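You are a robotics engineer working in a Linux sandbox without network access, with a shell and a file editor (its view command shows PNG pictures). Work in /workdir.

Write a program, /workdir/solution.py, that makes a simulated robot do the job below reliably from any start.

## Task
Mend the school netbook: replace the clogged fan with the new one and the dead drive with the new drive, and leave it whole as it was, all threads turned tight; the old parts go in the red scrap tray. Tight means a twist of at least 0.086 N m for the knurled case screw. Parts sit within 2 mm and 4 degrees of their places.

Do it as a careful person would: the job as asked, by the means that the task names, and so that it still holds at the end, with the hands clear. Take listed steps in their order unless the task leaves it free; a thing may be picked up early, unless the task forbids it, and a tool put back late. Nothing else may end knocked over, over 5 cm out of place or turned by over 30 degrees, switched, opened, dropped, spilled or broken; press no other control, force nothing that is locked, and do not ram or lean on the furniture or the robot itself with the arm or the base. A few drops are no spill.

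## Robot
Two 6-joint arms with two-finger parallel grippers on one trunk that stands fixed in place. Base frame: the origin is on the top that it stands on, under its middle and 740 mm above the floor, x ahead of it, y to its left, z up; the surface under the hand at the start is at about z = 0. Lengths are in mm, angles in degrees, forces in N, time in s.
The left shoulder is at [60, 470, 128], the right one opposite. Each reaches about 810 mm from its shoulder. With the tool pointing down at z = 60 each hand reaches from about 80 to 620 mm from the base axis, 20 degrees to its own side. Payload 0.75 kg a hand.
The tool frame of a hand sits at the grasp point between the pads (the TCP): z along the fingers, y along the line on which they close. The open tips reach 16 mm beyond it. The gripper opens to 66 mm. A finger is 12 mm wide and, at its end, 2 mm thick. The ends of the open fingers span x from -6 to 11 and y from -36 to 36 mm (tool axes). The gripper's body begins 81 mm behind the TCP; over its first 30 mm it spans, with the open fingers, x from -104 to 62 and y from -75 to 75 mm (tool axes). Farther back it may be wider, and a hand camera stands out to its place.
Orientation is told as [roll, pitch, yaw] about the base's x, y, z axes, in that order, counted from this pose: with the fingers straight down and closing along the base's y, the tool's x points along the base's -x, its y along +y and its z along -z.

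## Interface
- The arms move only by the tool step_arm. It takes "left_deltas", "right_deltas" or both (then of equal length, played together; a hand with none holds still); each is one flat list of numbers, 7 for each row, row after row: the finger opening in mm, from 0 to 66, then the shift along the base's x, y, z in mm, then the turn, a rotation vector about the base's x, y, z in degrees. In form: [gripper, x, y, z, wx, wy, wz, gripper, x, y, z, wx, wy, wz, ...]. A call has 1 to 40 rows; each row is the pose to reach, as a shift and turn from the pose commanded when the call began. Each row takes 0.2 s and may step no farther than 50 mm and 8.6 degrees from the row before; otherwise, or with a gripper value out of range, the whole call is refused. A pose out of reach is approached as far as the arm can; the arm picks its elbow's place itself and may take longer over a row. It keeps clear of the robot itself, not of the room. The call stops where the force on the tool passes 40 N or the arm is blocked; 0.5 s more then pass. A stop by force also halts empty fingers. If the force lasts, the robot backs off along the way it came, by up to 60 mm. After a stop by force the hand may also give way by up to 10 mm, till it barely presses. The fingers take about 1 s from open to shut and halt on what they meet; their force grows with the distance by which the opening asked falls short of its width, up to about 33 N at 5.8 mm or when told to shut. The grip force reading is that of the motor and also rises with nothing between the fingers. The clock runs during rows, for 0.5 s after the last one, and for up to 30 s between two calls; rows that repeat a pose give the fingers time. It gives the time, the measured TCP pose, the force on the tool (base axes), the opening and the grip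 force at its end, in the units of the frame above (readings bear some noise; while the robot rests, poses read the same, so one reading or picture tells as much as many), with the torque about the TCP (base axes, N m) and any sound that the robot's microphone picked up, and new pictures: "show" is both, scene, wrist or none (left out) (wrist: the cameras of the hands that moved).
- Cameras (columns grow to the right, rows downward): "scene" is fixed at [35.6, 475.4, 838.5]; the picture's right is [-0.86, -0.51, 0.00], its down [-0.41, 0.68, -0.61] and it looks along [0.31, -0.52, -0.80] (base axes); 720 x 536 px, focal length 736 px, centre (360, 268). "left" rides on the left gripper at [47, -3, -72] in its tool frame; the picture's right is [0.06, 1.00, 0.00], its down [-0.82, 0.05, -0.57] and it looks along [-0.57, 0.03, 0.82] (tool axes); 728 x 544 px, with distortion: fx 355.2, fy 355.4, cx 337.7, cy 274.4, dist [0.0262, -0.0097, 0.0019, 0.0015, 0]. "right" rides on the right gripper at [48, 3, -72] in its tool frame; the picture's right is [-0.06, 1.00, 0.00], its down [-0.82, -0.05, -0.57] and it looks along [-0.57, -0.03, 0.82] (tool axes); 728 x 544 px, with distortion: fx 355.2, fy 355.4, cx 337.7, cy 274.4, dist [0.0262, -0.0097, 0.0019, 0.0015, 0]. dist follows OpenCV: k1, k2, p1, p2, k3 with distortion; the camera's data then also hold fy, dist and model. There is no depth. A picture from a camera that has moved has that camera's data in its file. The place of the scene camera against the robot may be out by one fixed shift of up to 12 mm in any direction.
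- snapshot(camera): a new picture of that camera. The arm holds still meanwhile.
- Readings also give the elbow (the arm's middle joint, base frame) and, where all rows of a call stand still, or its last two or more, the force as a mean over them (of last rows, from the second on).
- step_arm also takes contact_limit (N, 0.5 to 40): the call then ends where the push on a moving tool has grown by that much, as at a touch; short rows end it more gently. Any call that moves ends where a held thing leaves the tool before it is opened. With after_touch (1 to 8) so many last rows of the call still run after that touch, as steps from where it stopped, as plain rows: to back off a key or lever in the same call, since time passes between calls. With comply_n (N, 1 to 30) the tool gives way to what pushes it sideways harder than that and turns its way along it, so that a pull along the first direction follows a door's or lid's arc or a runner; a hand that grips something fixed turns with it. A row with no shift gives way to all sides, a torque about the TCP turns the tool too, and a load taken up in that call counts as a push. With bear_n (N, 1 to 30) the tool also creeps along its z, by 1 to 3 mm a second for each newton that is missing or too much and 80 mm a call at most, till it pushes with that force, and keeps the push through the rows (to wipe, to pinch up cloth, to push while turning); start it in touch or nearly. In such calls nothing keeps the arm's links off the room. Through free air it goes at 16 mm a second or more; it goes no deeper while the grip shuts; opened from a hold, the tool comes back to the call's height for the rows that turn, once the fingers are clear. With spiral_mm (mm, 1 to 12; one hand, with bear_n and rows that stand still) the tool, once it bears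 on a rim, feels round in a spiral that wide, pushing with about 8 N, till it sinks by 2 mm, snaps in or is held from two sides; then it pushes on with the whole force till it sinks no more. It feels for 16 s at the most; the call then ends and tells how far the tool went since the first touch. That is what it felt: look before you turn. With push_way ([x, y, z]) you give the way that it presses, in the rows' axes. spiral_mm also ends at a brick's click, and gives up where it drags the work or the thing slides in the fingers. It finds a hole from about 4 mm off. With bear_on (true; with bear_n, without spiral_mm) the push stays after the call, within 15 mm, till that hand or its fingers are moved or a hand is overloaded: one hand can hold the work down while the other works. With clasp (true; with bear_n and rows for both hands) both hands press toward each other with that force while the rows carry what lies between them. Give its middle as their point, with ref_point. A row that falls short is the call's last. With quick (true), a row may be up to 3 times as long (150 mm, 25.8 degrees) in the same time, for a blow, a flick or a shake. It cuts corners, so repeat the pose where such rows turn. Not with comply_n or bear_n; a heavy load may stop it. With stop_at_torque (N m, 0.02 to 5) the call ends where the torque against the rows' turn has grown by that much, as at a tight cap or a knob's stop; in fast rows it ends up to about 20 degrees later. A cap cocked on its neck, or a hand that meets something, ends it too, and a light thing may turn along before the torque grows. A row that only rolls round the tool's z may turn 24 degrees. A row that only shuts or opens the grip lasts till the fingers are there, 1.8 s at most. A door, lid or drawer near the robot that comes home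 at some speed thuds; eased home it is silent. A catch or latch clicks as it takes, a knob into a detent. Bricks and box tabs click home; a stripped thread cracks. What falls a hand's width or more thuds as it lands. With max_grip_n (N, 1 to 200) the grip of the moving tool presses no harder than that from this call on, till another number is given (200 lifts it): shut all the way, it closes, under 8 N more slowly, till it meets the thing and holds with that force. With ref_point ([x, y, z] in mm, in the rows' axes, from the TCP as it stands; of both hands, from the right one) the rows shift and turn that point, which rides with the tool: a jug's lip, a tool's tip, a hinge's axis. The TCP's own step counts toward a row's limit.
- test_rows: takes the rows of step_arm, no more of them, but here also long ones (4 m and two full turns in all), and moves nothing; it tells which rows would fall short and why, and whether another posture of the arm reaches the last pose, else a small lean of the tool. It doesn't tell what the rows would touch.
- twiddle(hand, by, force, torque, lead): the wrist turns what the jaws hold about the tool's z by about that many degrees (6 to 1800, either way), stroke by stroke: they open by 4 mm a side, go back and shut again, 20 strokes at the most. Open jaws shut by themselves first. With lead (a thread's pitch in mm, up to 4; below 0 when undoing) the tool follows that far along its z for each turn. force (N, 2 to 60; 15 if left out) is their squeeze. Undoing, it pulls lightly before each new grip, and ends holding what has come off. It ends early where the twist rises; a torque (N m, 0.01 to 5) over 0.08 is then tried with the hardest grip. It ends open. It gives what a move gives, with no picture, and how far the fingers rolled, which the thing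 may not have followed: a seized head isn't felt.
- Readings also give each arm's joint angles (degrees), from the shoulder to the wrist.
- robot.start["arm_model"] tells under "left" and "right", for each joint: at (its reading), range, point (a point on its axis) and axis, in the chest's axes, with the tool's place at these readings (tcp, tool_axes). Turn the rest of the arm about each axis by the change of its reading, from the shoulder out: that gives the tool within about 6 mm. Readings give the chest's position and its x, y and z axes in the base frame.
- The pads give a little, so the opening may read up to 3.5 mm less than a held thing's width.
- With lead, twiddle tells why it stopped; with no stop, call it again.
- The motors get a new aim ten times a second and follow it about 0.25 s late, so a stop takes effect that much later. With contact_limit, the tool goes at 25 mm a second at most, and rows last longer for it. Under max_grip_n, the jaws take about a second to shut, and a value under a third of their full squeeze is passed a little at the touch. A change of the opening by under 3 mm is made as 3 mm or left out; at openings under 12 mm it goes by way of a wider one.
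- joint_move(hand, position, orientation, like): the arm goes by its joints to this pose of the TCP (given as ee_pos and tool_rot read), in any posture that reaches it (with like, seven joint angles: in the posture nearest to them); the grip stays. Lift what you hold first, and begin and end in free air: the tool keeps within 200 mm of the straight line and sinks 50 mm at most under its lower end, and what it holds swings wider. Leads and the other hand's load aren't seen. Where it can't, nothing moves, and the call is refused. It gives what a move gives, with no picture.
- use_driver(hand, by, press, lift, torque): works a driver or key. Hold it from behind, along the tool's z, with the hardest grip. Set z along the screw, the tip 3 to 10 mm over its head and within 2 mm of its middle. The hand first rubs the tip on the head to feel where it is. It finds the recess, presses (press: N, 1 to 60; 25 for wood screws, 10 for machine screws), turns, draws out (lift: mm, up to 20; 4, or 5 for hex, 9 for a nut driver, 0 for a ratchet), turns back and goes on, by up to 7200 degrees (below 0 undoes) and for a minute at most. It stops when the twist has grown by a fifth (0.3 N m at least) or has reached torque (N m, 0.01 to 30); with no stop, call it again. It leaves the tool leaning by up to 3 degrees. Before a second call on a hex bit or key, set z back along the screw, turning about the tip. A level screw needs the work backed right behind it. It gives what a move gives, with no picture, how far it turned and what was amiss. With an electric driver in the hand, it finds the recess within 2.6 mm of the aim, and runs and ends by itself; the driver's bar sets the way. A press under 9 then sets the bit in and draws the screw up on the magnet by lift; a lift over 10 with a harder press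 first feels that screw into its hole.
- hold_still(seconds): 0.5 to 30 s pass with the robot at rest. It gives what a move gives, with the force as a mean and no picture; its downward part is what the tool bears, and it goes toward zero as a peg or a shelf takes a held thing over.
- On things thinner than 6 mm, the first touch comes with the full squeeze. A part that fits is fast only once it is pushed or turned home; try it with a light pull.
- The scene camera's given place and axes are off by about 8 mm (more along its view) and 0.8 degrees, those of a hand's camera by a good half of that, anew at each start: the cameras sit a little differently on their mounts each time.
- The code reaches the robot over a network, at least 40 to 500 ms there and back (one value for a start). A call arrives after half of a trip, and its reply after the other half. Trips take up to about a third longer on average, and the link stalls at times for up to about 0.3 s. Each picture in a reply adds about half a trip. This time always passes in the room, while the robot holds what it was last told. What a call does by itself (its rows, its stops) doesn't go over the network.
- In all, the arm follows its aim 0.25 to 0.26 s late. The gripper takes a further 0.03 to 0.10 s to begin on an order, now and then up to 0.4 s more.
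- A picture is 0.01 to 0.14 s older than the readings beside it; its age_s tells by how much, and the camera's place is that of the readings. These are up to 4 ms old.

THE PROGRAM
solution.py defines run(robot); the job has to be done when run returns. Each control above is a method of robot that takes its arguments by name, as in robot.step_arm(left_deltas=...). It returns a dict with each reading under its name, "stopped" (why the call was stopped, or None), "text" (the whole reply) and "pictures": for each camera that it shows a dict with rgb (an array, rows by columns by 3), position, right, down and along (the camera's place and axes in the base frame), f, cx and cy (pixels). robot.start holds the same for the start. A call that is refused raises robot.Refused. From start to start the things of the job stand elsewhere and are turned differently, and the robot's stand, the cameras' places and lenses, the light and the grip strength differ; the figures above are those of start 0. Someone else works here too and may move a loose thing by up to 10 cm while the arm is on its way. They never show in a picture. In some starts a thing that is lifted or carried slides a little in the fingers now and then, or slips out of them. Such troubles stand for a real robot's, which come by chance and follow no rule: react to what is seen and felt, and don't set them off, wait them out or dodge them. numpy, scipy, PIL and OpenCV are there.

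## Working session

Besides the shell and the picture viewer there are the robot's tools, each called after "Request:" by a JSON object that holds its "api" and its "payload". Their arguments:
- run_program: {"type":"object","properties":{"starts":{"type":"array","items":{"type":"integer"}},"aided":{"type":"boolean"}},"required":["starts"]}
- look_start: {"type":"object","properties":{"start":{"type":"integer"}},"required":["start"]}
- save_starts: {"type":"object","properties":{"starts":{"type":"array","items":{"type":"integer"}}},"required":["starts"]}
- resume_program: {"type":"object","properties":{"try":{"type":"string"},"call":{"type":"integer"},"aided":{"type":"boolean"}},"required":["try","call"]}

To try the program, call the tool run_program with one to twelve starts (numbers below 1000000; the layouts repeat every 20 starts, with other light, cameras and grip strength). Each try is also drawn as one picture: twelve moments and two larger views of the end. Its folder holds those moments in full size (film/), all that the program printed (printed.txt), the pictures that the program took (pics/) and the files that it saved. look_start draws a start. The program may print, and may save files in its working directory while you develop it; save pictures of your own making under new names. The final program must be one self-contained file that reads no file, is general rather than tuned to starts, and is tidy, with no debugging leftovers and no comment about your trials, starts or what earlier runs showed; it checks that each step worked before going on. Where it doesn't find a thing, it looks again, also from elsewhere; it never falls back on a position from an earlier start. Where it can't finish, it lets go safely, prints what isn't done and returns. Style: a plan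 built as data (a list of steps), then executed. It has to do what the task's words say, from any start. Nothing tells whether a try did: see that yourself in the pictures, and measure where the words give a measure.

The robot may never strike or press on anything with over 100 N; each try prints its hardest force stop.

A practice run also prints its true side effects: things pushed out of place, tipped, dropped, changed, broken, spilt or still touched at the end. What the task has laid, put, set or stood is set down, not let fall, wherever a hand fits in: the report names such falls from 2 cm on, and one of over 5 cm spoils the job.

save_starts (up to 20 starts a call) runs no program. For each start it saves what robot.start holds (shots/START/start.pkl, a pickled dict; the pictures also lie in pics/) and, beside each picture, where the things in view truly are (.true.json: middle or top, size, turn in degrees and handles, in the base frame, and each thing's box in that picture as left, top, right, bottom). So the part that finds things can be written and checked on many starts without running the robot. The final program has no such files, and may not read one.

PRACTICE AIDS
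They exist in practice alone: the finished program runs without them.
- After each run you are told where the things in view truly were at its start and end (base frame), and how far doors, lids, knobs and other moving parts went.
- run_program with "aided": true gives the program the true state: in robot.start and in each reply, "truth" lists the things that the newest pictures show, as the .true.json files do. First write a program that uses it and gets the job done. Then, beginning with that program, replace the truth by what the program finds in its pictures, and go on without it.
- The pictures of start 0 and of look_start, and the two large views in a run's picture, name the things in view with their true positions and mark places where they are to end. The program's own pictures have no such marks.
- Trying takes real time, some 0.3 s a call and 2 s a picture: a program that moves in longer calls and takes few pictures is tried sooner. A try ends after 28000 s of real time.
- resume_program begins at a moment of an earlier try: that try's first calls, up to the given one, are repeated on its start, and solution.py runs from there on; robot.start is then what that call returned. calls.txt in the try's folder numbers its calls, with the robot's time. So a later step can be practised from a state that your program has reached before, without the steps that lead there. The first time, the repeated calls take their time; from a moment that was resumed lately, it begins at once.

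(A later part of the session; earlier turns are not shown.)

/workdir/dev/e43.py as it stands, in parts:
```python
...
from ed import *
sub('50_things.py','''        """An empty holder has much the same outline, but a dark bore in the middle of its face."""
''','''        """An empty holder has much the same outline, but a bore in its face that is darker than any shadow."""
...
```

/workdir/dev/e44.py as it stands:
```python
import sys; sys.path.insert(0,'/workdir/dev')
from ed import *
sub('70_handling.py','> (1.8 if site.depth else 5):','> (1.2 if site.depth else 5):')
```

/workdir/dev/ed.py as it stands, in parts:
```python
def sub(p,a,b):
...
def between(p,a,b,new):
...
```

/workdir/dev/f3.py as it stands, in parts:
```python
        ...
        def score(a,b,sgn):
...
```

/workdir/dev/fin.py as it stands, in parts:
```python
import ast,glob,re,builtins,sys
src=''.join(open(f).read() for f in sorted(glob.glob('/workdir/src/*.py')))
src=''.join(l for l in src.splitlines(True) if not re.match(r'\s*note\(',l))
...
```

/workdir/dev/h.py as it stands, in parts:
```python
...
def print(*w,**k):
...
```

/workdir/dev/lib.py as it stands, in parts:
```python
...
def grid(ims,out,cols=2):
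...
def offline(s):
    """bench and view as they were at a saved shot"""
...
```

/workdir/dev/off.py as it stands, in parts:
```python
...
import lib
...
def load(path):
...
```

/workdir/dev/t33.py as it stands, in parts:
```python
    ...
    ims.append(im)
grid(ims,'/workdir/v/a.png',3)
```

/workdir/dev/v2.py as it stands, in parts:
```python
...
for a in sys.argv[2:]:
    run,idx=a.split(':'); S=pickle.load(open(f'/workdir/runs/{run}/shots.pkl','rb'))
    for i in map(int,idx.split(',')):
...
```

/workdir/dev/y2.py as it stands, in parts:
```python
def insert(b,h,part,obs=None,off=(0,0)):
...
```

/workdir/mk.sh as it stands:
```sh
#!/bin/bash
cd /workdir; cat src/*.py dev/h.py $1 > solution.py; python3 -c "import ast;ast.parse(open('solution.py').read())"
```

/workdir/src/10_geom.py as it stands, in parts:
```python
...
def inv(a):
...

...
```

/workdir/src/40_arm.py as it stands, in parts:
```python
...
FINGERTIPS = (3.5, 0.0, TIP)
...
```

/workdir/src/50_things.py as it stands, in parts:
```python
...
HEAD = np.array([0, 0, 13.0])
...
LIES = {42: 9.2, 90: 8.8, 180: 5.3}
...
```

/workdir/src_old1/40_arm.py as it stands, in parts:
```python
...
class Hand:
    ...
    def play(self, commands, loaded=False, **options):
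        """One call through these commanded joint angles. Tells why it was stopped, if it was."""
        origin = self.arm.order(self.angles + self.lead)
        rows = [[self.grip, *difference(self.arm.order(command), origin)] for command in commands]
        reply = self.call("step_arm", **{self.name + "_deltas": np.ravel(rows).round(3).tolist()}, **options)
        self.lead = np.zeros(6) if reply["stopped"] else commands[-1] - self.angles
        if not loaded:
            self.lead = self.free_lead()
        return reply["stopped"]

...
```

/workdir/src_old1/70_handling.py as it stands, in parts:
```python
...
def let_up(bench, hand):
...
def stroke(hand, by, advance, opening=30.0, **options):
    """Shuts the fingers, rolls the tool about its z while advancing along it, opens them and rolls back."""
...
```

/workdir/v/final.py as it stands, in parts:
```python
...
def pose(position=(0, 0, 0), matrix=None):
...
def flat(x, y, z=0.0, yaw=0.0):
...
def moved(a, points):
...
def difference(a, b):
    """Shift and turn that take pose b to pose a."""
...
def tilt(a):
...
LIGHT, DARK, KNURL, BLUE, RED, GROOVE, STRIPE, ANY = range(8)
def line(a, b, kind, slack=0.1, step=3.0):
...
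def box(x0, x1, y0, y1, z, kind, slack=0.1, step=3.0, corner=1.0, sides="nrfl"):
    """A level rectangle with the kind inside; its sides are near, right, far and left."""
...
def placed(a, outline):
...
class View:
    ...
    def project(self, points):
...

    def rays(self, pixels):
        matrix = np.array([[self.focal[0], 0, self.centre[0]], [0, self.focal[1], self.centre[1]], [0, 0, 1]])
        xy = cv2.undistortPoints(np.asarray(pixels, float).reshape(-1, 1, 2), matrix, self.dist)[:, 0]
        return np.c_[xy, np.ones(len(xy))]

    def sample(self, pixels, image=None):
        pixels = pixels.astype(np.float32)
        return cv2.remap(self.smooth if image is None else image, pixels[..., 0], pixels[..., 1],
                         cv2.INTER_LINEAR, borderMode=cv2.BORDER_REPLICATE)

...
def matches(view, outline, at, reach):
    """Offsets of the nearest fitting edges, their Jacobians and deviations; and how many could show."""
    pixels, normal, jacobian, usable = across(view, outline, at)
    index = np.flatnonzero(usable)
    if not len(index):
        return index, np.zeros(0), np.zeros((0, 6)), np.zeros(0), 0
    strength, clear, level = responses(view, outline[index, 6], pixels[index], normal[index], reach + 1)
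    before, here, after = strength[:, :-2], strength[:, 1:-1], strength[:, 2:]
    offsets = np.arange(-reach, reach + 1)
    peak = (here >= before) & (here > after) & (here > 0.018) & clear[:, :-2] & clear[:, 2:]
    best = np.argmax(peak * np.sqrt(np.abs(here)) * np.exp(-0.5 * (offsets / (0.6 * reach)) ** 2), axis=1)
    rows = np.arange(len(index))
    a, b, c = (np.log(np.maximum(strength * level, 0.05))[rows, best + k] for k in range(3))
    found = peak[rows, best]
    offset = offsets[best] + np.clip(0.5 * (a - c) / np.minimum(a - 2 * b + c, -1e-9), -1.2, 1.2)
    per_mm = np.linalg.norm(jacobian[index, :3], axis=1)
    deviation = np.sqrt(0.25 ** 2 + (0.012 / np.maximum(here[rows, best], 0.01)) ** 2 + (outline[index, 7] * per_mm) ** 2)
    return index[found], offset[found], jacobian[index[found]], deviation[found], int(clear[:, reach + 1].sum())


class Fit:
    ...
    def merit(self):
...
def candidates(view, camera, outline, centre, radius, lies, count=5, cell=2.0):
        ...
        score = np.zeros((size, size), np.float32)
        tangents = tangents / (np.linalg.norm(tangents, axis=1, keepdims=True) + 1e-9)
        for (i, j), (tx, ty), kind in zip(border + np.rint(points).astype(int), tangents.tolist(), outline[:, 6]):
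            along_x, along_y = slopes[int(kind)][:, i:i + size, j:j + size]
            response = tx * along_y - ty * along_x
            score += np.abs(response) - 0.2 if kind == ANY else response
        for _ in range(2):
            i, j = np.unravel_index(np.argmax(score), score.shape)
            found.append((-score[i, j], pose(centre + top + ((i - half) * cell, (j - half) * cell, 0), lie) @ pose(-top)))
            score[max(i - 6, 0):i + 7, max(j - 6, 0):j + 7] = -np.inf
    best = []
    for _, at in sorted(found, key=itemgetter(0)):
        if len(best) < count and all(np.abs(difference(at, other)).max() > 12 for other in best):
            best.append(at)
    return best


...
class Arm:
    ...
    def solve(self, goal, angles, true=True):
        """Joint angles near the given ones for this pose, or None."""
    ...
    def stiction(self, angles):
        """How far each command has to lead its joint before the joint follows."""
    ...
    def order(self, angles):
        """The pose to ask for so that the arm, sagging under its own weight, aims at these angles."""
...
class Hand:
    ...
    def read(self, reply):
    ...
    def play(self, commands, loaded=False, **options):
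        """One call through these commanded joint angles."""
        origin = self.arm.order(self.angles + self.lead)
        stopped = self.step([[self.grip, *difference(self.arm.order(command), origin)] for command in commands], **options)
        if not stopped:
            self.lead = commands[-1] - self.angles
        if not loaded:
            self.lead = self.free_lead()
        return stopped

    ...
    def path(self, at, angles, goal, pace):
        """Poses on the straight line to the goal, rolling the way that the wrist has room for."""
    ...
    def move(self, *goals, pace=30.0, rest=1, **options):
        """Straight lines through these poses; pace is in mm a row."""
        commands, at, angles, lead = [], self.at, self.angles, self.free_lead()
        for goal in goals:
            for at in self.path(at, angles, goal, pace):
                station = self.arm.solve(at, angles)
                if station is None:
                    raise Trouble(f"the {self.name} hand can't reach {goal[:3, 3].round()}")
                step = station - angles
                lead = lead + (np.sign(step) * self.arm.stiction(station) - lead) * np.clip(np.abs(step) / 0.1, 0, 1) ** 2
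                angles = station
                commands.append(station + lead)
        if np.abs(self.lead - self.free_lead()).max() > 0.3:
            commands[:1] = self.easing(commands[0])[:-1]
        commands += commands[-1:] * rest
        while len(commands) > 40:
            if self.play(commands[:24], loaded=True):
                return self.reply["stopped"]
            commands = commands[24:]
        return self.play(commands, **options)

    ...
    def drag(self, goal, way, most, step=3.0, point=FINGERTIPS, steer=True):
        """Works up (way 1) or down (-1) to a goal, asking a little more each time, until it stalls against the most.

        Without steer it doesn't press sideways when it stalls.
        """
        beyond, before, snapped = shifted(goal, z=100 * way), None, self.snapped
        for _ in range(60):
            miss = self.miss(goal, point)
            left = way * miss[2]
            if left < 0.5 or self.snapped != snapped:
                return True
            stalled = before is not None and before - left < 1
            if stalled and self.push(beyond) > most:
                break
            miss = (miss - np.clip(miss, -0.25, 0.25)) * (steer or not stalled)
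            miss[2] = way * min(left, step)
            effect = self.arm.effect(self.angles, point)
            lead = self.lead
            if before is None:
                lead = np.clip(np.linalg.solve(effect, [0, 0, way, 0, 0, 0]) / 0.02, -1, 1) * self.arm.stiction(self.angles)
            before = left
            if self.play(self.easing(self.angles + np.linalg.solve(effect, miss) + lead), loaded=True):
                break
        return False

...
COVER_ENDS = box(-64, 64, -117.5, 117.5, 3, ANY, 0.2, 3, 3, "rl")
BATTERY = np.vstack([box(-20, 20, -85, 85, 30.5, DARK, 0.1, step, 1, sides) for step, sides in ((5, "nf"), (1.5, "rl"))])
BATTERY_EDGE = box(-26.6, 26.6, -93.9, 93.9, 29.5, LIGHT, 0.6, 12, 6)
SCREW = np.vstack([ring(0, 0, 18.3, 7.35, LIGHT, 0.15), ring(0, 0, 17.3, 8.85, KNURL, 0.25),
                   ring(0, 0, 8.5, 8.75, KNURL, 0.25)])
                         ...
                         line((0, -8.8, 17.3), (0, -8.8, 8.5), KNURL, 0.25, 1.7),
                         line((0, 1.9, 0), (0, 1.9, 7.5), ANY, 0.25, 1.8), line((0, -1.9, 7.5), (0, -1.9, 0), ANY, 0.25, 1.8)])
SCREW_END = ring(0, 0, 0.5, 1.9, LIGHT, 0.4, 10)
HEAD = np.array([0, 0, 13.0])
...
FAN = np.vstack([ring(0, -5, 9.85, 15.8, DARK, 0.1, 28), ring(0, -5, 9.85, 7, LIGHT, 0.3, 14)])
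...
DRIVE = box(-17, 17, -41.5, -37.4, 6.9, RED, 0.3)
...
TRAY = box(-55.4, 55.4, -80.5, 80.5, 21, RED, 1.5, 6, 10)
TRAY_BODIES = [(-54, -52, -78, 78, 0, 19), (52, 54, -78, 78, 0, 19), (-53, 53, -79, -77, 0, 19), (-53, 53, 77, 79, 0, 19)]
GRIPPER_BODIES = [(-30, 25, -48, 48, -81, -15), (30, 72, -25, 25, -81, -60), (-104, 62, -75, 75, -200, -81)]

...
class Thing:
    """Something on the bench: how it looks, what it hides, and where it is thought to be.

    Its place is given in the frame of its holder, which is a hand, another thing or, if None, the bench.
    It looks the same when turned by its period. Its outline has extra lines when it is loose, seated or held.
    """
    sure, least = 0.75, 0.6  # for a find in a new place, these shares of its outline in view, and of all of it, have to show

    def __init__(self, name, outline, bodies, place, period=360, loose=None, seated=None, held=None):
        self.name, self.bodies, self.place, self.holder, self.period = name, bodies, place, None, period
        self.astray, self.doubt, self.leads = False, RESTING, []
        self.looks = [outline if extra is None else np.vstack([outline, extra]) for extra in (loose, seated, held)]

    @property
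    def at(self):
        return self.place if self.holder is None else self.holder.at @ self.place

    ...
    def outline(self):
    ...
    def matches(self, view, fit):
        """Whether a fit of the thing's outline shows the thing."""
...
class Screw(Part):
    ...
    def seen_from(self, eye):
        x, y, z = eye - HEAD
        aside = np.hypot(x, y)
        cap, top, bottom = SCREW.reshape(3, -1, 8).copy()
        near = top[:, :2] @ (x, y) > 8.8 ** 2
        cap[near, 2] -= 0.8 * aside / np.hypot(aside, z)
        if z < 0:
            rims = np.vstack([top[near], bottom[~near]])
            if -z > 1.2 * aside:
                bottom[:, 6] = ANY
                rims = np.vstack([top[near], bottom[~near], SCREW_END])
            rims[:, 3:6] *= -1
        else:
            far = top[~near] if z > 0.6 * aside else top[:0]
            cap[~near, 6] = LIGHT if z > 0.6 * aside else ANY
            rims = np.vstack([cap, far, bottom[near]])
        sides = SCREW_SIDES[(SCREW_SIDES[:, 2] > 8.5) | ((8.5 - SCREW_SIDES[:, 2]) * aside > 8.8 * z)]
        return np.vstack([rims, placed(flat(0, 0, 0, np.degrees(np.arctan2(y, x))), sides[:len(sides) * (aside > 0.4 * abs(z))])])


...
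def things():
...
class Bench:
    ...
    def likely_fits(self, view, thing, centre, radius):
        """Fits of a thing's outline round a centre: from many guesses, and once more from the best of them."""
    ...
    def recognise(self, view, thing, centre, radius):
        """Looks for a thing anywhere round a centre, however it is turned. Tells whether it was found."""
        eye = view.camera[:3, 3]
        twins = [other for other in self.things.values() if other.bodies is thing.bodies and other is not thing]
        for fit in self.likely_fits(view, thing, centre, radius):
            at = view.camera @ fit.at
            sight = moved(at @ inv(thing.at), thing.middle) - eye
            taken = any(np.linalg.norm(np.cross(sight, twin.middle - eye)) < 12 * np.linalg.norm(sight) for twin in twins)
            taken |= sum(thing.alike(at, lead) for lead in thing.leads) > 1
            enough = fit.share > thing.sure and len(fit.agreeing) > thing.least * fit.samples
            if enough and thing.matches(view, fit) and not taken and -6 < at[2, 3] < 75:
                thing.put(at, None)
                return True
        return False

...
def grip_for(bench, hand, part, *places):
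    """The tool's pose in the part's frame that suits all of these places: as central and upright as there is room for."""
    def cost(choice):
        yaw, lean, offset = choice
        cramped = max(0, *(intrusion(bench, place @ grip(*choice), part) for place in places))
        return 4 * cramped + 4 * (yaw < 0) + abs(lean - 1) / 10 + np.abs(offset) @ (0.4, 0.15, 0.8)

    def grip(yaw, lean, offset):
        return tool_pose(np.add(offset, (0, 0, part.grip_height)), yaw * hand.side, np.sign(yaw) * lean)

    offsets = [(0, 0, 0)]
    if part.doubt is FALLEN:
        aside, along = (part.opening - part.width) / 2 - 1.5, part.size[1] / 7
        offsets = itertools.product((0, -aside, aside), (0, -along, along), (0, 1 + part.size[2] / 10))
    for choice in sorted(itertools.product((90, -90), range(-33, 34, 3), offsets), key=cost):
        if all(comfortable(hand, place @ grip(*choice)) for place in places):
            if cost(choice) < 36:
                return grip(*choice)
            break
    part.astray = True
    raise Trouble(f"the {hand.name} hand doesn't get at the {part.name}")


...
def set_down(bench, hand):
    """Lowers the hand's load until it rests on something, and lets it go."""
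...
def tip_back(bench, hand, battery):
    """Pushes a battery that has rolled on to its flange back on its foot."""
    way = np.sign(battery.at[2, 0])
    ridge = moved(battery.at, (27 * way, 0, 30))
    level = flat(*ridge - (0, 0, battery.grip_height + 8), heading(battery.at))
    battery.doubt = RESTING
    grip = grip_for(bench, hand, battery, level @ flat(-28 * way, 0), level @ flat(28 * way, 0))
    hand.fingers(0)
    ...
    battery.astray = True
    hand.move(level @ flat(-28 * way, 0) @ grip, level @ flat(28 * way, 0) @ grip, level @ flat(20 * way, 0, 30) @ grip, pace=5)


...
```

```bash
cd /workdir && cat > dev/e45.py <<'E'
import sys,re; sys.path.insert(0,'/workdir/dev')
from ed import *
sub('20_vision.py','''    deviation = np.sqrt(0.25 ** 2 + (0.012 / np.maximum(here[rows, best], 0.01)) ** 2 + (outline[index, 7] * per_mm) ** 2)
''','''    faint = 0.012 / np.maximum(here[rows, best], 0.01)
    deviation = np.sqrt(0.25 ** 2 + faint ** 2 + (outline[index, 7] * per_mm) ** 2)
''')
sub('20_vision.py','''            found.append((-score[i, j], pose(centre + top + ((i - half) * cell, (j - half) * cell, 0), lie) @ pose(-top)))
''','''            offset = ((i - half) * cell, (j - half) * cell, 0)
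            found.append((-score[i, j], pose(centre + top + offset, lie) @ pose(-top)))
''')
between('20_vision.py','    def rays(','    def sample(','')
sub('40_arm.py','''        stopped = self.step([[self.grip, *difference(self.arm.order(command), origin)] for command in commands], **options)
''','''        rows = [[self.grip, *difference(self.arm.order(command), origin)] for command in commands]
        stopped = self.step(rows, **options)
''')
sub('40_arm.py','''                lead = lead + (np.sign(step) * self.arm.stiction(station) - lead) * np.clip(np.abs(step) / 0.1, 0, 1) ** 2
''','''                moving = np.clip(np.abs(step) / 0.1, 0, 1) ** 2
                lead = lead + (np.sign(step) * self.arm.stiction(station) - lead) * moving
''')
sub('40_arm.py','''                lead = np.clip(np.linalg.solve(effect, [0, 0, way, 0, 0, 0]) / 0.02, -1, 1) * self.arm.stiction(self.angles)
''','''                rates = np.linalg.solve(effect, [0, 0, way, 0, 0, 0])
                lead = np.clip(rates / 0.02, -1, 1) * self.arm.stiction(self.angles)
''')
sub('50_things.py','''BATTERY = np.vstack([box(-20, 20, -85, 85, 30.5, DARK, 0.1, step, 1, sides) for step, sides in ((5, "nf"), (1.5, "rl"))])
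''','''BATTERY = np.vstack([box(-20, 20, -85, 85, 30.5, DARK, 0.1, step, 1, sides)
                     for step, sides in ((5, "nf"), (1.5, "rl"))])
''')
sub('50_things.py','''ANY, 0.25, 1.8), line((0, -1.9, 7.5)''','''ANY, 0.25, 1.8),
                         line((0, -1.9, 7.5)''')
sub('50_things.py','''(52, 54, -78, 78, 0, 19), (-53, 53, -79''','''(52, 54, -78, 78, 0, 19),
               (-53, 53, -79''')
sub('50_things.py','''    It looks the same when turned by its period. Its outline has extra lines when it is loose, seated or held.
    """
    sure, least = 0.75, 0.6  # for a find in a new place, these shares of its outline in view, and of all of it, have to show
''','''    It looks the same when turned by its period. Its outline has extra lines when it is loose, seated or held.
    For a find in a new place, the share sure of its outline in view has to show, and the share least of all of it.
    """
    sure, least = 0.75, 0.6
''')
sub('50_things.py','''        return np.vstack([rims, placed(flat(0, 0, 0, np.degrees(np.arctan2(y, x))), sides[:len(sides) * (aside > 0.4 * abs(z))])])
''','''        sides = placed(flat(0, 0, 0, np.degrees(np.arctan2(y, x))), sides)
        return np.vstack([rims, sides]) if aside > 0.4 * abs(z) else rims
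''')
sub('60_bench.py','''            taken = any(np.linalg.norm(np.cross(sight, twin.middle - eye)) < 12 * np.linalg.norm(sight) for twin in twins)
''','''            sight /= np.linalg.norm(sight)
            taken = any(np.linalg.norm(np.cross(sight, twin.middle - eye)) < 12 for twin in twins)
''')
sub('70_handling.py','''that suits all of these places: as central and upright as there is room for."""''','''that suits all these places, as central and upright as room allows."""''')
sub('70_handling.py','''level @ flat(28 * way, 0) @ grip, level @ flat(20 * way, 0, 30) @ grip, pace=5)''','''level @ flat(28 * way, 0) @ grip,
              level @ flat(20 * way, 0, 30) @ grip, pace=5)''')
for f,a,b in [('50_things.py',r'\blooks\((?=edge|FAN|DRIVE)','edges('),('70_handling.py',r'\bleave\(','let_up('),('70_handling.py',r'\btwist\(bench','stroke(bench'),
  ('70_handling.py',r'set_down\(bench, hand\)','set_down(hand)'),('80_plan.py',r'set_down\(bench, hand\)','set_down(hand)')]:
    p='/workdir/src/'+f; s=open(p).read(); open(p,'w').write(re.sub(a,b,s))
E
python3 dev/e45.py && python3 dev/fin.py /workdir/v/final.py && grep -n -i "trial\|start [0-9]\|earlier\|debug\|todo\|run0\|practice" v/final.py; grep -n "#" v/final.py | cut -c1-150
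```

```text
1890 lines; long: []
unused top: []
unused methods: []
unused attrs: ['__doc__']
unused in seen_from ['eye']
unused in matches ['view']
16:# ---------------------------------------------------------------- geometry
17:# Poses are 4x4 matrices in mm. A twist is [shift in mm, rotation vector in degrees].
108:# ---------------------------------------------------------------- fitting outlines to pictures
109:# An outline is an array with a row for each sample: point, tangent, kind, slack in mm.
110:# Seen from above, what the kind names lies on the left of the tangent.
344:# ---------------------------------------------------------------- the gripper as its camera sees it
394:# ---------------------------------------------------------------- the arms
742:# ---------------------------------------------------------------- the things of the job
743:# The bench frame has its origin on the table under the netbook's cleats, x away from the robot.
744:# A part's own frame lies in the middle of its underside. Bodies are boxes: x0, x1, y0, y1, z0, z1.
954:# How far a fallen screw may be tipped, and how high the middle of its head then lies.
989:# ---------------------------------------------------------------- looking
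1184:# ---------------------------------------------------------------- handling
1581:# ---------------------------------------------------------------- the screws
1802:# ---------------------------------------------------------------- the job
```

```bash
cd /workdir && cp -r src keep/src043 && ./mk.sh dev/d1.py
```

```text
(no output)
```

Request:
{"api": "run_program", "payload": {"starts": [63,64,68,81], "aided": true}}

```text
start 63: the program ran to its end; ended at 789 s after 402 calls; force stops 0; side effects: none; picture: runs/043_start63/film.png
truly, at the start (base frame, mm): new fan middle [410.0, -245.0, 25.0], turned -90.0 degrees; new drive middle [410.0, -350.0, 24.0], turned -90.0 degrees; service cover middle [321.0, -45.0, 54.0], turned -90.0 degrees; knurled case screw middle [277.0, 58.0, 52.0], turned -90.0 degrees; knurled case screw middle [277.0, -148.0, 52.0], turned -90.0 degrees; long-life battery middle [407.0, -45.0, 47.0], turned -90.0 degrees; clogged fan middle [320.0, 5.0, 41.0], turned -90.0 degrees; scrap tray top [390.0, 215.0, 16.0], turned -90.0 degrees; school netbook middle [345.0, -45.0, 33.0], turned -90.0 degrees; blue work board middle [340.0, -45.0, 11.0], turned -90.0 degrees; red scrap tray middle [390.0, 215.0, 23.0], turned -90.0 degrees; netbook leaflet middle [610.0, -70.0, 133.0], turned -90.0 degrees
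truly, at the end (base frame, mm): new fan middle [410.0, -245.0, 25.0], turned -90.0 degrees; new drive middle [410.0, -350.0, 24.0], turned -90.0 degrees; service cover middle [322.0, -44.0, 54.0], turned -90.0 degrees; knurled case screw middle [277.0, 59.0, 52.0], turned -90.0 degrees; knurled case screw middle [269.0, 108.0, 21.0], turned -63.0 degrees; long-life battery middle [408.0, -45.0, 47.0], turned -90.0 degrees; clogged fan middle [320.0, 6.0, 41.0], turned -90.0 degrees; scrap tray top [390.0, 215.0, 16.0], turned -90.0 degrees; red scrap tray middle [390.0, 215.0, 23.0], turned -90.0 degrees; school netbook middle [345.0, -45.0, 33.0], turned -90.0 degrees; blue work board middle [340.0, -45.0, 11.0], turned -90.0 degrees; netbook leaflet middle [610.0, -70.0, 133.0], turned -90.0 degrees
stand the right screw in a holder: dropped on purpose
drop again right screw: dropped on purpose
drop again right screw: no hand gets at the fallen right screw
drop again right screw: no hand gets at the fallen right screw
drop again right screw: the right screw isn't found
drop again right screw: no hand gets at the fallen right screw
drop again right screw: no hand gets at the fallen right screw
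drop again right screw: the right screw isn't found
drop again right screw: no hand gets at the fallen right screw
Not done: drop again right screw; arm; drop again right screw; arm; drop again right screw

start 64: the program ran to its end; ended at 1770 s after 802 calls; force stops 0; side effects: none; picture: runs/043_start64/film.png
truly, at the start (base frame, mm): new fan middle [410.0, -245.0, 25.0], turned -90.0 degrees; new drive middle [410.0, -350.0, 24.0], turned -90.0 degrees; service cover middle [321.0, -45.0, 54.0], turned -90.0 degrees; knurled case screw middle [277.0, 58.0, 52.0], turned -90.0 degrees; knurled case screw middle [277.0, -148.0, 52.0], turned -90.0 degrees; long-life battery middle [407.0, -45.0, 47.0], turned -90.0 degrees; clogged fan middle [320.0, 5.0, 41.0], turned -90.0 degrees; school netbook middle [345.0, -45.0, 33.0], turned -90.0 degrees; blue work board middle [340.0, -45.0, 11.0], turned -90.0 degrees; red scrap tray middle [390.0, 215.0, 23.0], turned -90.0 degrees; netbook leaflet middle [610.0, -46.0, 133.0], turned -92.0 degrees
truly, at the end (base frame, mm): new fan middle [410.0, -245.0, 25.0], turned -90.0 degrees; new drive middle [410.0, -350.0, 24.0], turned -90.0 degrees; service cover middle [322.0, -45.0, 54.0], turned -90.0 degrees; knurled case screw middle [277.0, 58.0, 52.0], turned -90.0 degrees; knurled case screw middle [258.0, 79.0, 60.0], turned -89.0 degrees; long-life battery middle [408.0, -45.0, 47.0], turned -90.0 degrees; clogged fan middle [320.0, 5.0, 41.0], turned -90.0 degrees; scrap tray top [390.0, 215.0, 16.0], turned -90.0 degrees; red scrap tray middle [390.0, 215.0, 23.0], turned -90.0 degrees; school netbook middle [345.0, -45.0, 33.0], turned -90.0 degrees; blue work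 board middle [340.0, -45.0, 11.0], turned -90.0 degrees; netbook leaflet middle [610.0, -46.0, 133.0], turned -92.0 degrees
stand the right screw in a holder: dropped on purpose
drop again right screw: dropped on purpose
drop again right screw: the right screw isn't where it was
drop again right screw: dropped on purpose
drop again right screw: dropped on purpose
drop again right screw: the right screw isn't found
drop again right screw: the right screw isn't found
drop again right screw: the right screw isn't found
drop again right screw: the right screw isn't found
drop again right screw: the right screw isn't found
drop again right screw: the right screw isn't found
drop again right screw: the right screw isn't found
Not done: drop again right screw

start 68: the program ran to its end; ended at 1938 s after 833 calls; force stops 0; side effects: none; picture: runs/043_start68/film.png
truly, at the start (base frame, mm): new fan middle [410.0, -195.0, 25.0], turned -90.0 degrees; new drive middle [410.0, -300.0, 24.0], turned -90.0 degrees; service cover middle [322.0, 5.0, 54.0], turned -90.0 degrees; knurled case screw middle [277.0, 108.0, 52.0], turned -90.0 degrees; knurled case screw middle [277.0, -98.0, 52.0], turned -90.0 degrees; long-life battery middle [407.0, 5.0, 47.0], turned -90.0 degrees; clogged fan middle [320.0, 55.0, 41.0], turned -90.0 degrees; scrap tray top [390.0, 265.0, 16.0], turned -90.0 degrees; school netbook middle [345.0, 5.0, 33.0], turned -90.0 degrees; blue work board middle [340.0, 5.0, 11.0], turned -90.0 degrees; red scrap tray middle [390.0, 265.0, 23.0], turned -90.0 degrees; netbook leaflet middle [605.0, 5.0, 133.0], turned -90.0 degrees
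truly, at the end (base frame, mm): new fan middle [410.0, -195.0, 25.0], turned -90.0 degrees; new drive middle [410.0, -300.0, 24.0], turned -90.0 degrees; service cover middle [322.0, 5.0, 54.0], turned -90.0 degrees; knurled case screw middle [277.0, 108.0, 52.0], turned -90.0 degrees; knurled case screw middle [267.0, 7.0, 59.0], turned 169.0 degrees; long-life battery middle [408.0, 5.0, 47.0], turned -90.0 degrees; clogged fan middle [320.0, 55.0, 41.0], turned -90.0 degrees; scrap tray top [390.0, 265.0, 16.0], turned -90.0 degrees; red scrap tray middle [390.0, 265.0, 23.0], turned -90.0 degrees; school netbook middle [345.0, 5.0, 33.0], turned -90.0 degrees; blue work board middle [340.0, 5.0, 11.0], turned -90.0 degrees; netbook leaflet middle [605.0, 5.0, 133.0], turned -90.0 degrees
stand the right screw in a holder: dropped on purpose
drop again right screw: dropped on purpose
drop again right screw: dropped on purpose
drop again right screw: dropped on purpose
drop again right screw: the right screw isn't found
drop again right screw: the right screw isn't found
drop again right screw: the right screw isn't found
drop again right screw: the right screw isn't found
drop again right screw: the right screw isn't found
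drop again right screw: the right screw isn't found
drop again right screw: the right screw isn't found
Not done: drop again right screw

start 81: the program ran to its end; ended at 674 s after 286 calls; force stops 0; side effects: none; picture: runs/043_start81/film.png
truly, at the start (base frame, mm): new fan middle [360.0, -195.0, 25.0], turned -90.0 degrees; new drive middle [360.0, -300.0, 24.0], turned -90.0 degrees; service cover middle [272.0, 5.0, 54.0], turned -90.0 degrees; knurled case screw middle [227.0, 108.0, 52.0], turned -90.0 degrees; knurled case screw middle [227.0, -98.0, 52.0], turned -90.0 degrees; long-life battery middle [357.0, 5.0, 47.0], turned -90.0 degrees; scrap tray top [340.0, 265.0, 16.0], turned -90.0 degrees; school netbook middle [295.0, 5.0, 33.0], turned -90.0 degrees; red scrap tray middle [340.0, 265.0, 23.0], turned -90.0 degrees; blue work board middle [290.0, 5.0, 11.0], turned -90.0 degrees; netbook leaflet middle [562.0, -1.0, 133.0], turned -91.0 degrees
truly, at the end (base frame, mm): new fan middle [360.0, -195.0, 25.0], turned -90.0 degrees; new drive middle [360.0, -300.0, 24.0], turned -90.0 degrees; service cover middle [272.0, 5.0, 54.0], turned -90.0 degrees; knurled case screw middle [227.0, 108.0, 52.0], turned -90.0 degrees; knurled case screw middle [287.0, 175.0, 21.0], turned -112.0 degrees; long-life battery middle [357.0, 5.0, 47.0], turned -90.0 degrees; scrap tray top [340.0, 265.0, 16.0], turned -90.0 degrees; red scrap tray middle [340.0, 265.0, 23.0], turned -90.0 degrees; school netbook middle [295.0, 5.0, 33.0], turned -90.0 degrees; blue work board middle [290.0, 5.0, 11.0], turned -90.0 degrees; netbook leaflet middle [562.0, -1.0, 133.0], turned -91.0 degrees
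stand the right screw in a holder: dropped on purpose
stand the right screw in a holder: no hand gets at the fallen right screw
stand the right screw in a holder: no hand gets at the fallen right screw
stand the right screw in a holder: the right screw isn't found
stand the right screw in a holder: no hand gets at the fallen right screw
stand the right screw in a holder: no hand gets at the fallen right screw
stand the right screw in a holder: the right screw isn't found
stand the right screw in a holder: no hand gets at the fallen right screw
Not done: stand the right screw in a holder; arm; drop again right screw; arm; drop again right screw; arm; drop again right screw
```

```bash
cd /workdir; for s in 63 64 68 81; do echo "--- $s"; tac runs/043_start$s/notes.txt | sed '/^DROP/q' | tac | grep -v "no fix\|jump" | cut -c1-150 | head -12; done
```

```text
--- 63
DROP right screw [-90.1 170.0  41.5]
>> drop again right screw: dropped on purpose
[269] found L65.7 right screw [-85.5 149.4  21.1  58.4  88.2  84.6] T[-76,153,21]y27t90
[271]   sighted L65.7 right screw [-85.4 149.4  20.9  58.1  88.7  85.1] T[-76,153,21]y27t90
[273]   sighted L65.7 right screw [-85.1 148.7  20.4  54.4  91.1  88.4] T[-76,153,21]y27t90
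>> drop again right screw: no hand gets at the fallen right screw
[275] found L65.7 right screw [-85.1 148.8  20.7  55.7  90.6  86.9] T[-76,153,21]y27t90
[277]   sighted L65.7 right screw [-85.3 148.9  21.0  55.8  90.3  86.8] T[-76,153,21]y27t90
[281]   sighted L65.7 right screw [-85.6 149.1  21.7  56.1  90.0  86.5] T[-76,153,21]y27t90
>> drop again right screw: no hand gets at the fallen right screw
[287] found L65.7 right screw [-62.3 160.5  21.3  84.5 -51.1 -47.0] T[-76,153,21]y27t90
[324] found R66.0 right screw [  84.1 -161.9   23.0  105.0    1.3    1.3] T[-68,104,52]y0t0
--- 64
DROP right screw [-89.3 150.1  50.2]
>> drop again right screw: dropped on purpose
[508] found R65.9 right screw [  84.6 -161.9   23.3  104.6    0.6    0.6] T[-68,103,52]y0t0
[512]   sighted R65.9 right screw [  76.3 -175.1   20.0   67.1  -67.1  -70.3] T[-68,103,52]y0t0
>> drop again right screw: the right screw isn't found
[525] found L65.5 right screw [-49.3 135.8  19.0  69.4  66.8  68.0] T[-68,103,52]y0t0
[563] found R65.9 right screw [  84.5 -161.8   23.1  105.0    0.9    1.0] T[-68,103,52]y0t0
[567]   sighted R65.9 right screw [  84.6 -175.3   30.3 -177.0    0.0   -1.3] T[-68,103,52]y0t0
>> drop again right screw: the right screw isn't found
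>> drop again right screw: the right screw isn't found
[655] found R65.9 right screw [  84.6 -161.9   23.3  104.4    0.5    0.5] T[-68,103,52]y0t0
[657]   sighted R65.9 right screw [  76.6 -175.4   29.7 -177.5   -0.0   -2.8] T[-68,103,52]y0t0
--- 68
DROP right screw [-78.8  27.9  65.2]
>> drop again right screw: dropped on purpose
[433] found L65.8 right screw [-69.0   4.3  51.3  25.2 -20.6 -77.9] T[-78,2,59]y259t0
[435]   sighted L65.8 right screw [-68.5   7.1  49.5  28.9 -18.5 -58.9] T[-78,2,59]y259t0
[460] found R65.9 right screw [  82.4 -162.1   23.1  104.4    0.5    0.5] T[-78,2,59]y259t0
>> drop again right screw: the right screw isn't found
[484] found right screw [ -75.0    0.4   68.8 -176.2    0.0    8.1] T[-78,2,59]y259t0
[492] found L65.8 right screw [-68.9   4.4  51.4  25.4 -20.8 -77.9] T[-78,2,59]y259t0
[494]   sighted L65.8 right screw [-68.2   7.0  49.3  29.3 -18.9 -58.9] T[-78,2,59]y259t0
[500] found L65.8 right screw [-61.3  14.1  56.3   0.3 116.9 136.6] T[-78,2,59]y259t0
[525] found R65.9 right screw [  60.6 -162.0   23.7  104.6    1.1    1.1] T[-78,2,59]y259t0
[529]   sighted R65.9 right screw [  49.6 -162.2   32.3   82.4    1.6    1.6] T[-78,2,59]y259t0
--- 81
DROP right screw [-84.2 139.9  59.0]
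>> stand the right screw in a holder: dropped on purpose
[129] found L65.5 right screw [-17.1 174.9  20.6  79.2  52.3  51.8] T[-8,170,21]y-22t90
[131]   sighted L65.5 right screw [-16.9 174.9  20.2  78.0  50.7  51.6] T[-8,170,21]y-22t90
[133]   sighted L65.5 right screw [-16.9 174.5  21.3  77.1  50.8  52.9] T[-8,170,21]y-22t90
>> stand the right screw in a holder: no hand gets at the fallen right screw
[137] found L65.5 right screw [-16.8 174.6  21.0  76.9  50.6  52.3] T[-8,170,21]y-22t90
[141]   sighted L65.5 right screw [-16.6 174.7  20.8  76.9  50.0  51.9] T[-8,170,21]y-22t90
[143]   sighted L65.5 right screw [-17.0 174.7  20.5  78.0  50.9  51.7] T[-8,170,21]y-22t90
>> stand the right screw in a holder: no hand gets at the fallen right screw
[147] found L65.5 right screw [  6.0 164.7  20.8  56.7 -86.1 -86.0] T[-8,170,21]y-22t90
[153]   sighted L65.5 right screw [ -7.1 172.3  29.7 179.4  -0.0   3.2] T[-8,170,21]y-22t90
```

```bash
cd /workdir && cat > dev/m2.py <<'E'
# montage of crops round a bench point: RUN:x,y,z:call,call
from off import *
ims=[]
for a in sys.argv[2:]:
    run,p,calls=a.split(':'); S=pickle.load(open(f'/workdir/runs/{run}/shots.pkl','rb')); p=np.array(p.split(','),float)
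    for c in calls.split(','):
        i=min(range(len(S)),key=lambda i:abs(int(S[i]['tag'])-int(c))); b,v=offline(S[i])
        u=np.clip(v.project(moved(inv(v.camera),p)).astype(int),100,np.array(v.rgb.shape[1::-1])-100)
        im=cv2.resize(np.ascontiguousarray(v.rgb[u[1]-100:u[1]+100,u[0]-100:u[0]+100][::-1,::-1]),None,fx=1.7,fy=1.7,interpolation=cv2.INTER_CUBIC)
        cv2.putText(im,f"{run[-2:]} #{i} {S[i]['tag']}",(5,15),0,.5,(255,255,0)); ims.append(im)
grid(ims,'/workdir/v/a.png',int(sys.argv[1]))
E
python3 dev/m2.py 4 043_start63:-76,153,21:269,271 043_start81:-8,170,21:129,131 043_start64:-87,124,60:478,480,482,484 043_start68:-78,2,59:433,435,437,439; grep -n "DROP" runs/043_start64/notes.txt; grep -B3 "DROP" runs/043_start64/notes.txt | tail -4 | cut -c1-100
```

```text
38:DROP right screw [-90.2 189.1  36.8]
68:DROP right screw [-85.2 138.0  64.1]
114:DROP right screw [-74.1 -51.5  67.2]
145:DROP right screw [-89.3 150.1  50.2]
[464] lifted L16.5 right screw [-91.1 190.9  25.4  -0.2   0.2  14.7] T[-91,191,35]y15t0 [ 0.8 -0.1  
[465] in hand L16.5 right screw [-91.1 191.1  25.5  -0.2   0.2  14.6] T[-91,191,35]y15t0 21 22 21 23
[467] in hand L16.5 right screw [ -67.6 -101.9   59.6    0.5   -0.2    0.1] T[-68,-102,69]y1t1 20 22
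DROP right screw [-89.3 150.1  50.2]
```

View /workdir/v/a.png

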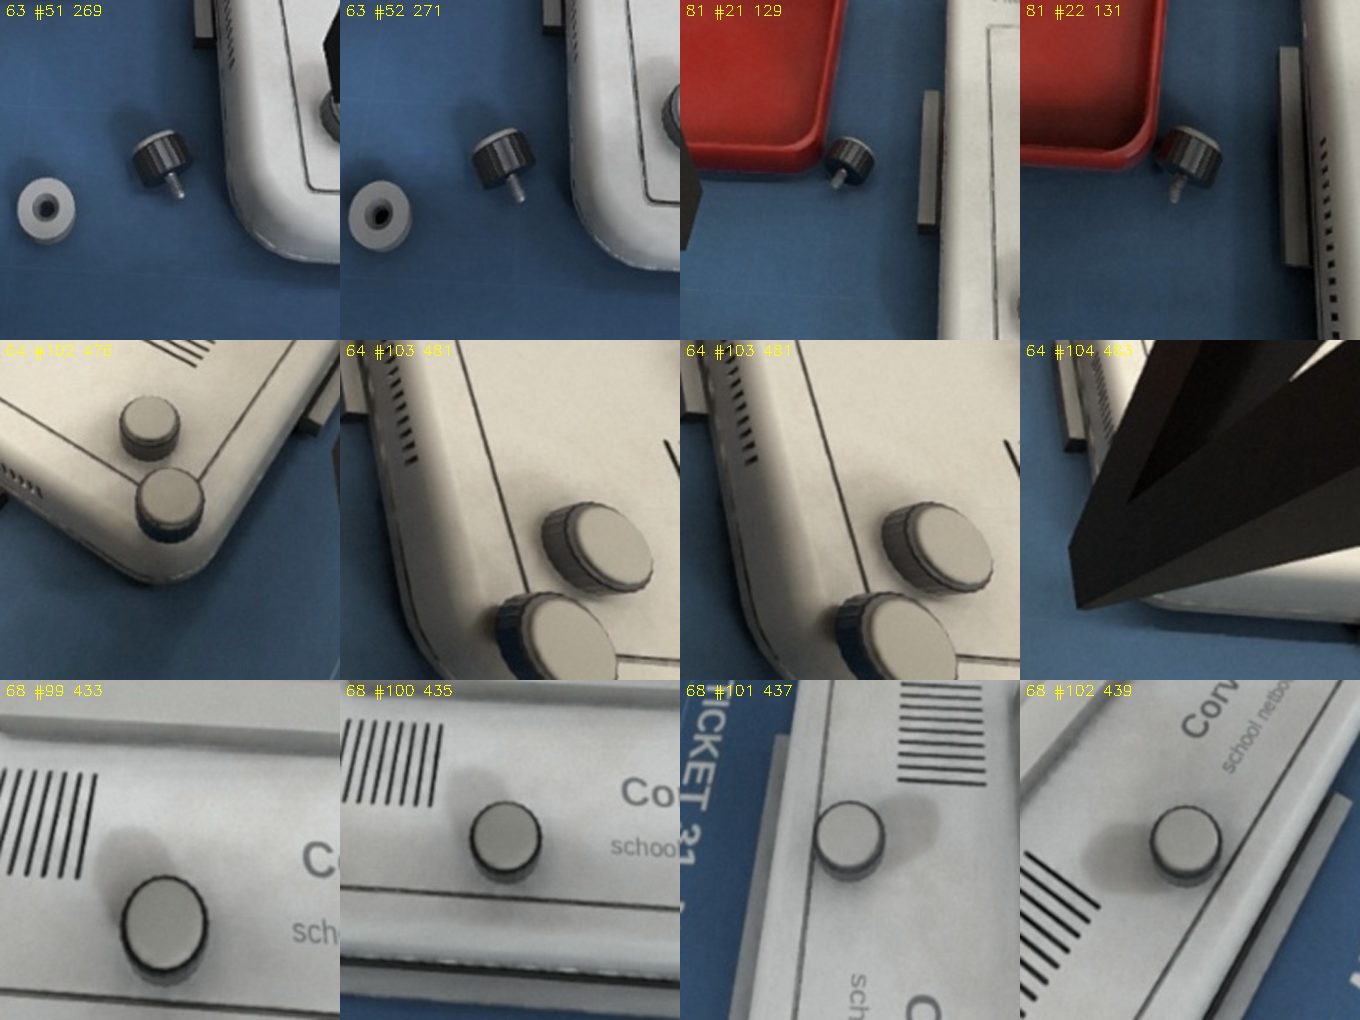

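```bash
cd /workdir; sed -n 10,60p dev/t29.py; grep -n "LIES" src/*.py | cut -c1-170
```

```text
    n0=int(S[0]['tag'])-2 if int(S[0]['tag'])>10 else 0
    if n0: continue
    b0=[t for t in L[0][2]['truth'] if t['name']=='blue work board'][0]; o=np.array([b0['centre'][0]+5,b0['centre'][1],0]); k=0
    for i,s in enumerate(S):
        if s['width']<60 or not 120<moved(s['tool'],FINGERTIPS)[2]<138: continue
        c=moved(s['tool'],FINGERTIPS)
        tr=[(np.array(t['centre'])-o,t['tilt']) for t in L[int(s['tag'])][2].get('truth',[]) if 'screw' in t['name']]
        tr=[t for t in tr if np.linalg.norm((t[0]-c)[:2])<15 and t[1]>10]
        if tr and k<14: D.append((d[14:-1],i,s,tr[0])); k+=1
def job(d):
    run,i,s,(p,tl)=d; b,v=offline(s); t=b.things['right screw']; t.leads=[]
    t=min((b.things[n] for n in ('left screw','right screw')),key=lambda x:(x.holder is not None,np.linalg.norm(x.middle-p)))
    ok=b.recognise(v,t,p,15); at=t.at
    f=b.likely_fits(v,t,p,15)[0]
    return run,i,tl,ok,round(tilt(at)),round(np.linalg.norm(moved(at,(0,0,9.3))-p),1) if ok else -1,round(f.share,2),len(f.agreeing),f.samples,round(tilt(v.camera@f.at))
with mp.Pool(2) as p: R=p.map(job,D)
good=[r for r in R if r[3] and abs(r[2]-r[4])<20]
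print(len(R),'good',len(good))
for r in R:
    if r not in good: print(r)
import collections
G=collections.defaultdict(list)
for r in good: G[round(r[2]/10)*10].append(r[4]-r[2])
for k in sorted(G): print(k,sorted(G[k]))
print('dist',np.percentile([r[5] for r in good],[50,90,100]))
src/50_things.py:216:LIES = {42: 9.2, 90: 8.8, 180: 5.3}
src/60_bench.py:134:        for angle, height in LIES.items():
src/70_handling.py:445:    angle = min([*LIES, tilt(screw.at)], key=lambda each: abs(each - tilt(screw.at)) + 7 * (each not in LIES))
```

```bash
cd /workdir && ls -d runs/0{27,29,32,33,34,36,37,38,39,40,43}_* 2>/dev/null | tr '\n' ' ' | sed 's#runs/##g'; cat > dev/t36.py <<'E'
from off import *
import multiprocessing as mp
cv2.setNumThreads(1)
D=[]
for run in sys.argv[1].split(','):
  for d in sorted(glob.glob(f'/workdir/runs/{run}*/')):
    try: S=pickle.load(open(d+'shots.pkl','rb')); L=pickle.load(open(d+'log.pkl','rb'))
    except Exception: continue
    if 'truth' not in L[0][2] or not S or 'things' not in S[0] or 'hands' not in S[0]: continue
    B=[t for t in L[0][2]['truth'] if t['name']=='blue work board']
    if not B: continue
    o=np.array([B[0]['centre'][0]+5,B[0]['centre'][1],0]); cnt={}
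    n0=int(S[-1]['tag'])-max(i for i,l in enumerate(L) if l[0]=='snapshot' and l[1]['camera']!='scene')
    for i,s in enumerate(S):
        if s['width']<60 or not 120<moved(s['tool'],FINGERTIPS)[2]<150: continue
        c=moved(s['tool'],FINGERTIPS)
        for t in L[int(s['tag'])-n0][2].get('truth',[]):
            if 'screw' not in t['name']: continue
            p=np.array(t['centre'])-o
            site=min(np.linalg.norm(p[:2]-q) for q in ((-68,103),(-68,-103),(-90,190),(-90,245)))<4
            if np.linalg.norm((p-c)[:2])<40 and (t['tilt']>10 or not site):
                key=tuple(np.round(p/4)); cnt[key]=cnt.get(key,0)+1
                if cnt[key]<=(3 if 10<t['tilt']<150 else 8): D.append((d[14:-1],i,s,(p,t['tilt'])))
pickle.dump(D,open('/workdir/v/screwcases.pkl','wb'))
import collections; print(collections.Counter(round(d[3][1]/10)*10 for d in D))
E
python3 dev/t36.py 027,029,036,037,038,039,040,041,042,043
```

```text
027_start0 027_start1 027_start2 027_start3 027_start4 027_start5 029_start12 029_start13 029_start14 029_start15 029_start16 029_start17 029_start7 029_start8 032_start28 033_start28 034_start28 036_start31 036_start32 036_start33 036_start34 036_start35 036_start36 036_start37 036_start38 036_start39 036_start40 036_start41 036_start48 043_start63 043_start64 043_start68 043_start81 Counter({90: 59, 180: 31, 0: 16, 30: 6, 50: 3, 40: 1})
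```

```bash
cd /workdir && cat > dev/t37.py <<'E'
from off import *
import multiprocessing as mp
cv2.setNumThreads(1)
LIES[0]=13.0
D=pickle.load(open('/workdir/v/screwcases.pkl','rb'))
def job(d):
    run,i,s,(p,tl)=d; b,v=offline(s)
    t=min((b.things[n] for n in ('left screw','right screw')),key=lambda x:(x.holder is not None,np.linalg.norm(x.middle-p)))
    F=[f for f in b.likely_fits(v,t,p,15) if t.matches(v,f) and f.share>t.sure and len(f.agreeing)>t.least*f.samples and np.linalg.norm(moved(v.camera@f.at,HEAD)-p)<16]
    def desc(G):
        if not G: return (0,0,0,0,0)
        f=G[0]; return round(tilt(v.camera@f.at)),round(f.share,2),len(f.agreeing),f.samples,round(f.merit())
    return tl,run,i,desc([f for f in F if tilt(v.camera@f.at)<15]),desc([f for f in F if tilt(v.camera@f.at)>=15])
with mp.Pool(2) as p: R=p.map(job,D)
for r in sorted(R):
    if r[3][1] or r[0]<10: print(*r)
print(len(R))
E
time python3 dev/t37.py
```

```text
0 043_start64 100 (4, 1.0, 40, 40, 40) (0, 0, 0, 0, 0)
0 043_start64 101 (1, 0.93, 37, 40, 34) (0, 0, 0, 0, 0)
0 043_start64 102 (5, 0.96, 48, 50, 46) (0, 0, 0, 0, 0)
0 043_start64 119 (3, 1.0, 40, 40, 40) (0, 0, 0, 0, 0)
0 043_start64 120 (0, 0.95, 38, 40, 36) (0, 0, 0, 0, 0)
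0 043_start64 121 (5, 1.0, 50, 50, 50) (0, 0, 0, 0, 0)
0 043_start64 141 (3, 1.0, 40, 40, 40) (0, 0, 0, 0, 0)
0 043_start64 142 (0, 0.95, 38, 40, 36) (0, 0, 0, 0, 0)
0 043_start68 96 (1, 1.0, 40, 40, 40) (0, 0, 0, 0, 0)
0 043_start68 97 (1, 0.93, 37, 40, 34) (0, 0, 0, 0, 0)
0 043_start68 98 (3, 1.0, 50, 50, 50) (0, 0, 0, 0, 0)
0 043_start68 99 (1, 0.97, 39, 40, 38) (30, 0.86, 43, 50, 37)
0 043_start68 100 (1, 1.0, 40, 40, 40) (33, 0.84, 42, 50, 35)
0 043_start68 101 (1, 1.0, 40, 40, 40) (0, 0, 0, 0, 0)
0 043_start68 102 (2, 0.97, 39, 40, 38) (0, 0, 0, 0, 0)
0 043_start68 118 (2, 1.0, 40, 40, 40) (0, 0, 0, 0, 0)
27 036_start39 116 (10, 0.82, 33, 40, 27) (34, 0.88, 44, 50, 39)
180 029_start7 116 (7, 0.93, 37, 40, 34) (175, 0.9, 27, 30, 24)
180 036_start39 124 (4, 0.8, 32, 40, 26) (176, 0.93, 28, 30, 26)
180 036_start39 128 (4, 0.93, 37, 40, 34) (176, 1.0, 30, 30, 30)
180 036_start39 138 (2, 0.8, 32, 40, 26) (178, 0.83, 25, 30, 21)
180 036_start39 139 (3, 0.93, 37, 40, 34) (177, 0.87, 26, 30, 23)
116
real	0m41.793s
user	1m21.761s
sys	0m0.496s
```

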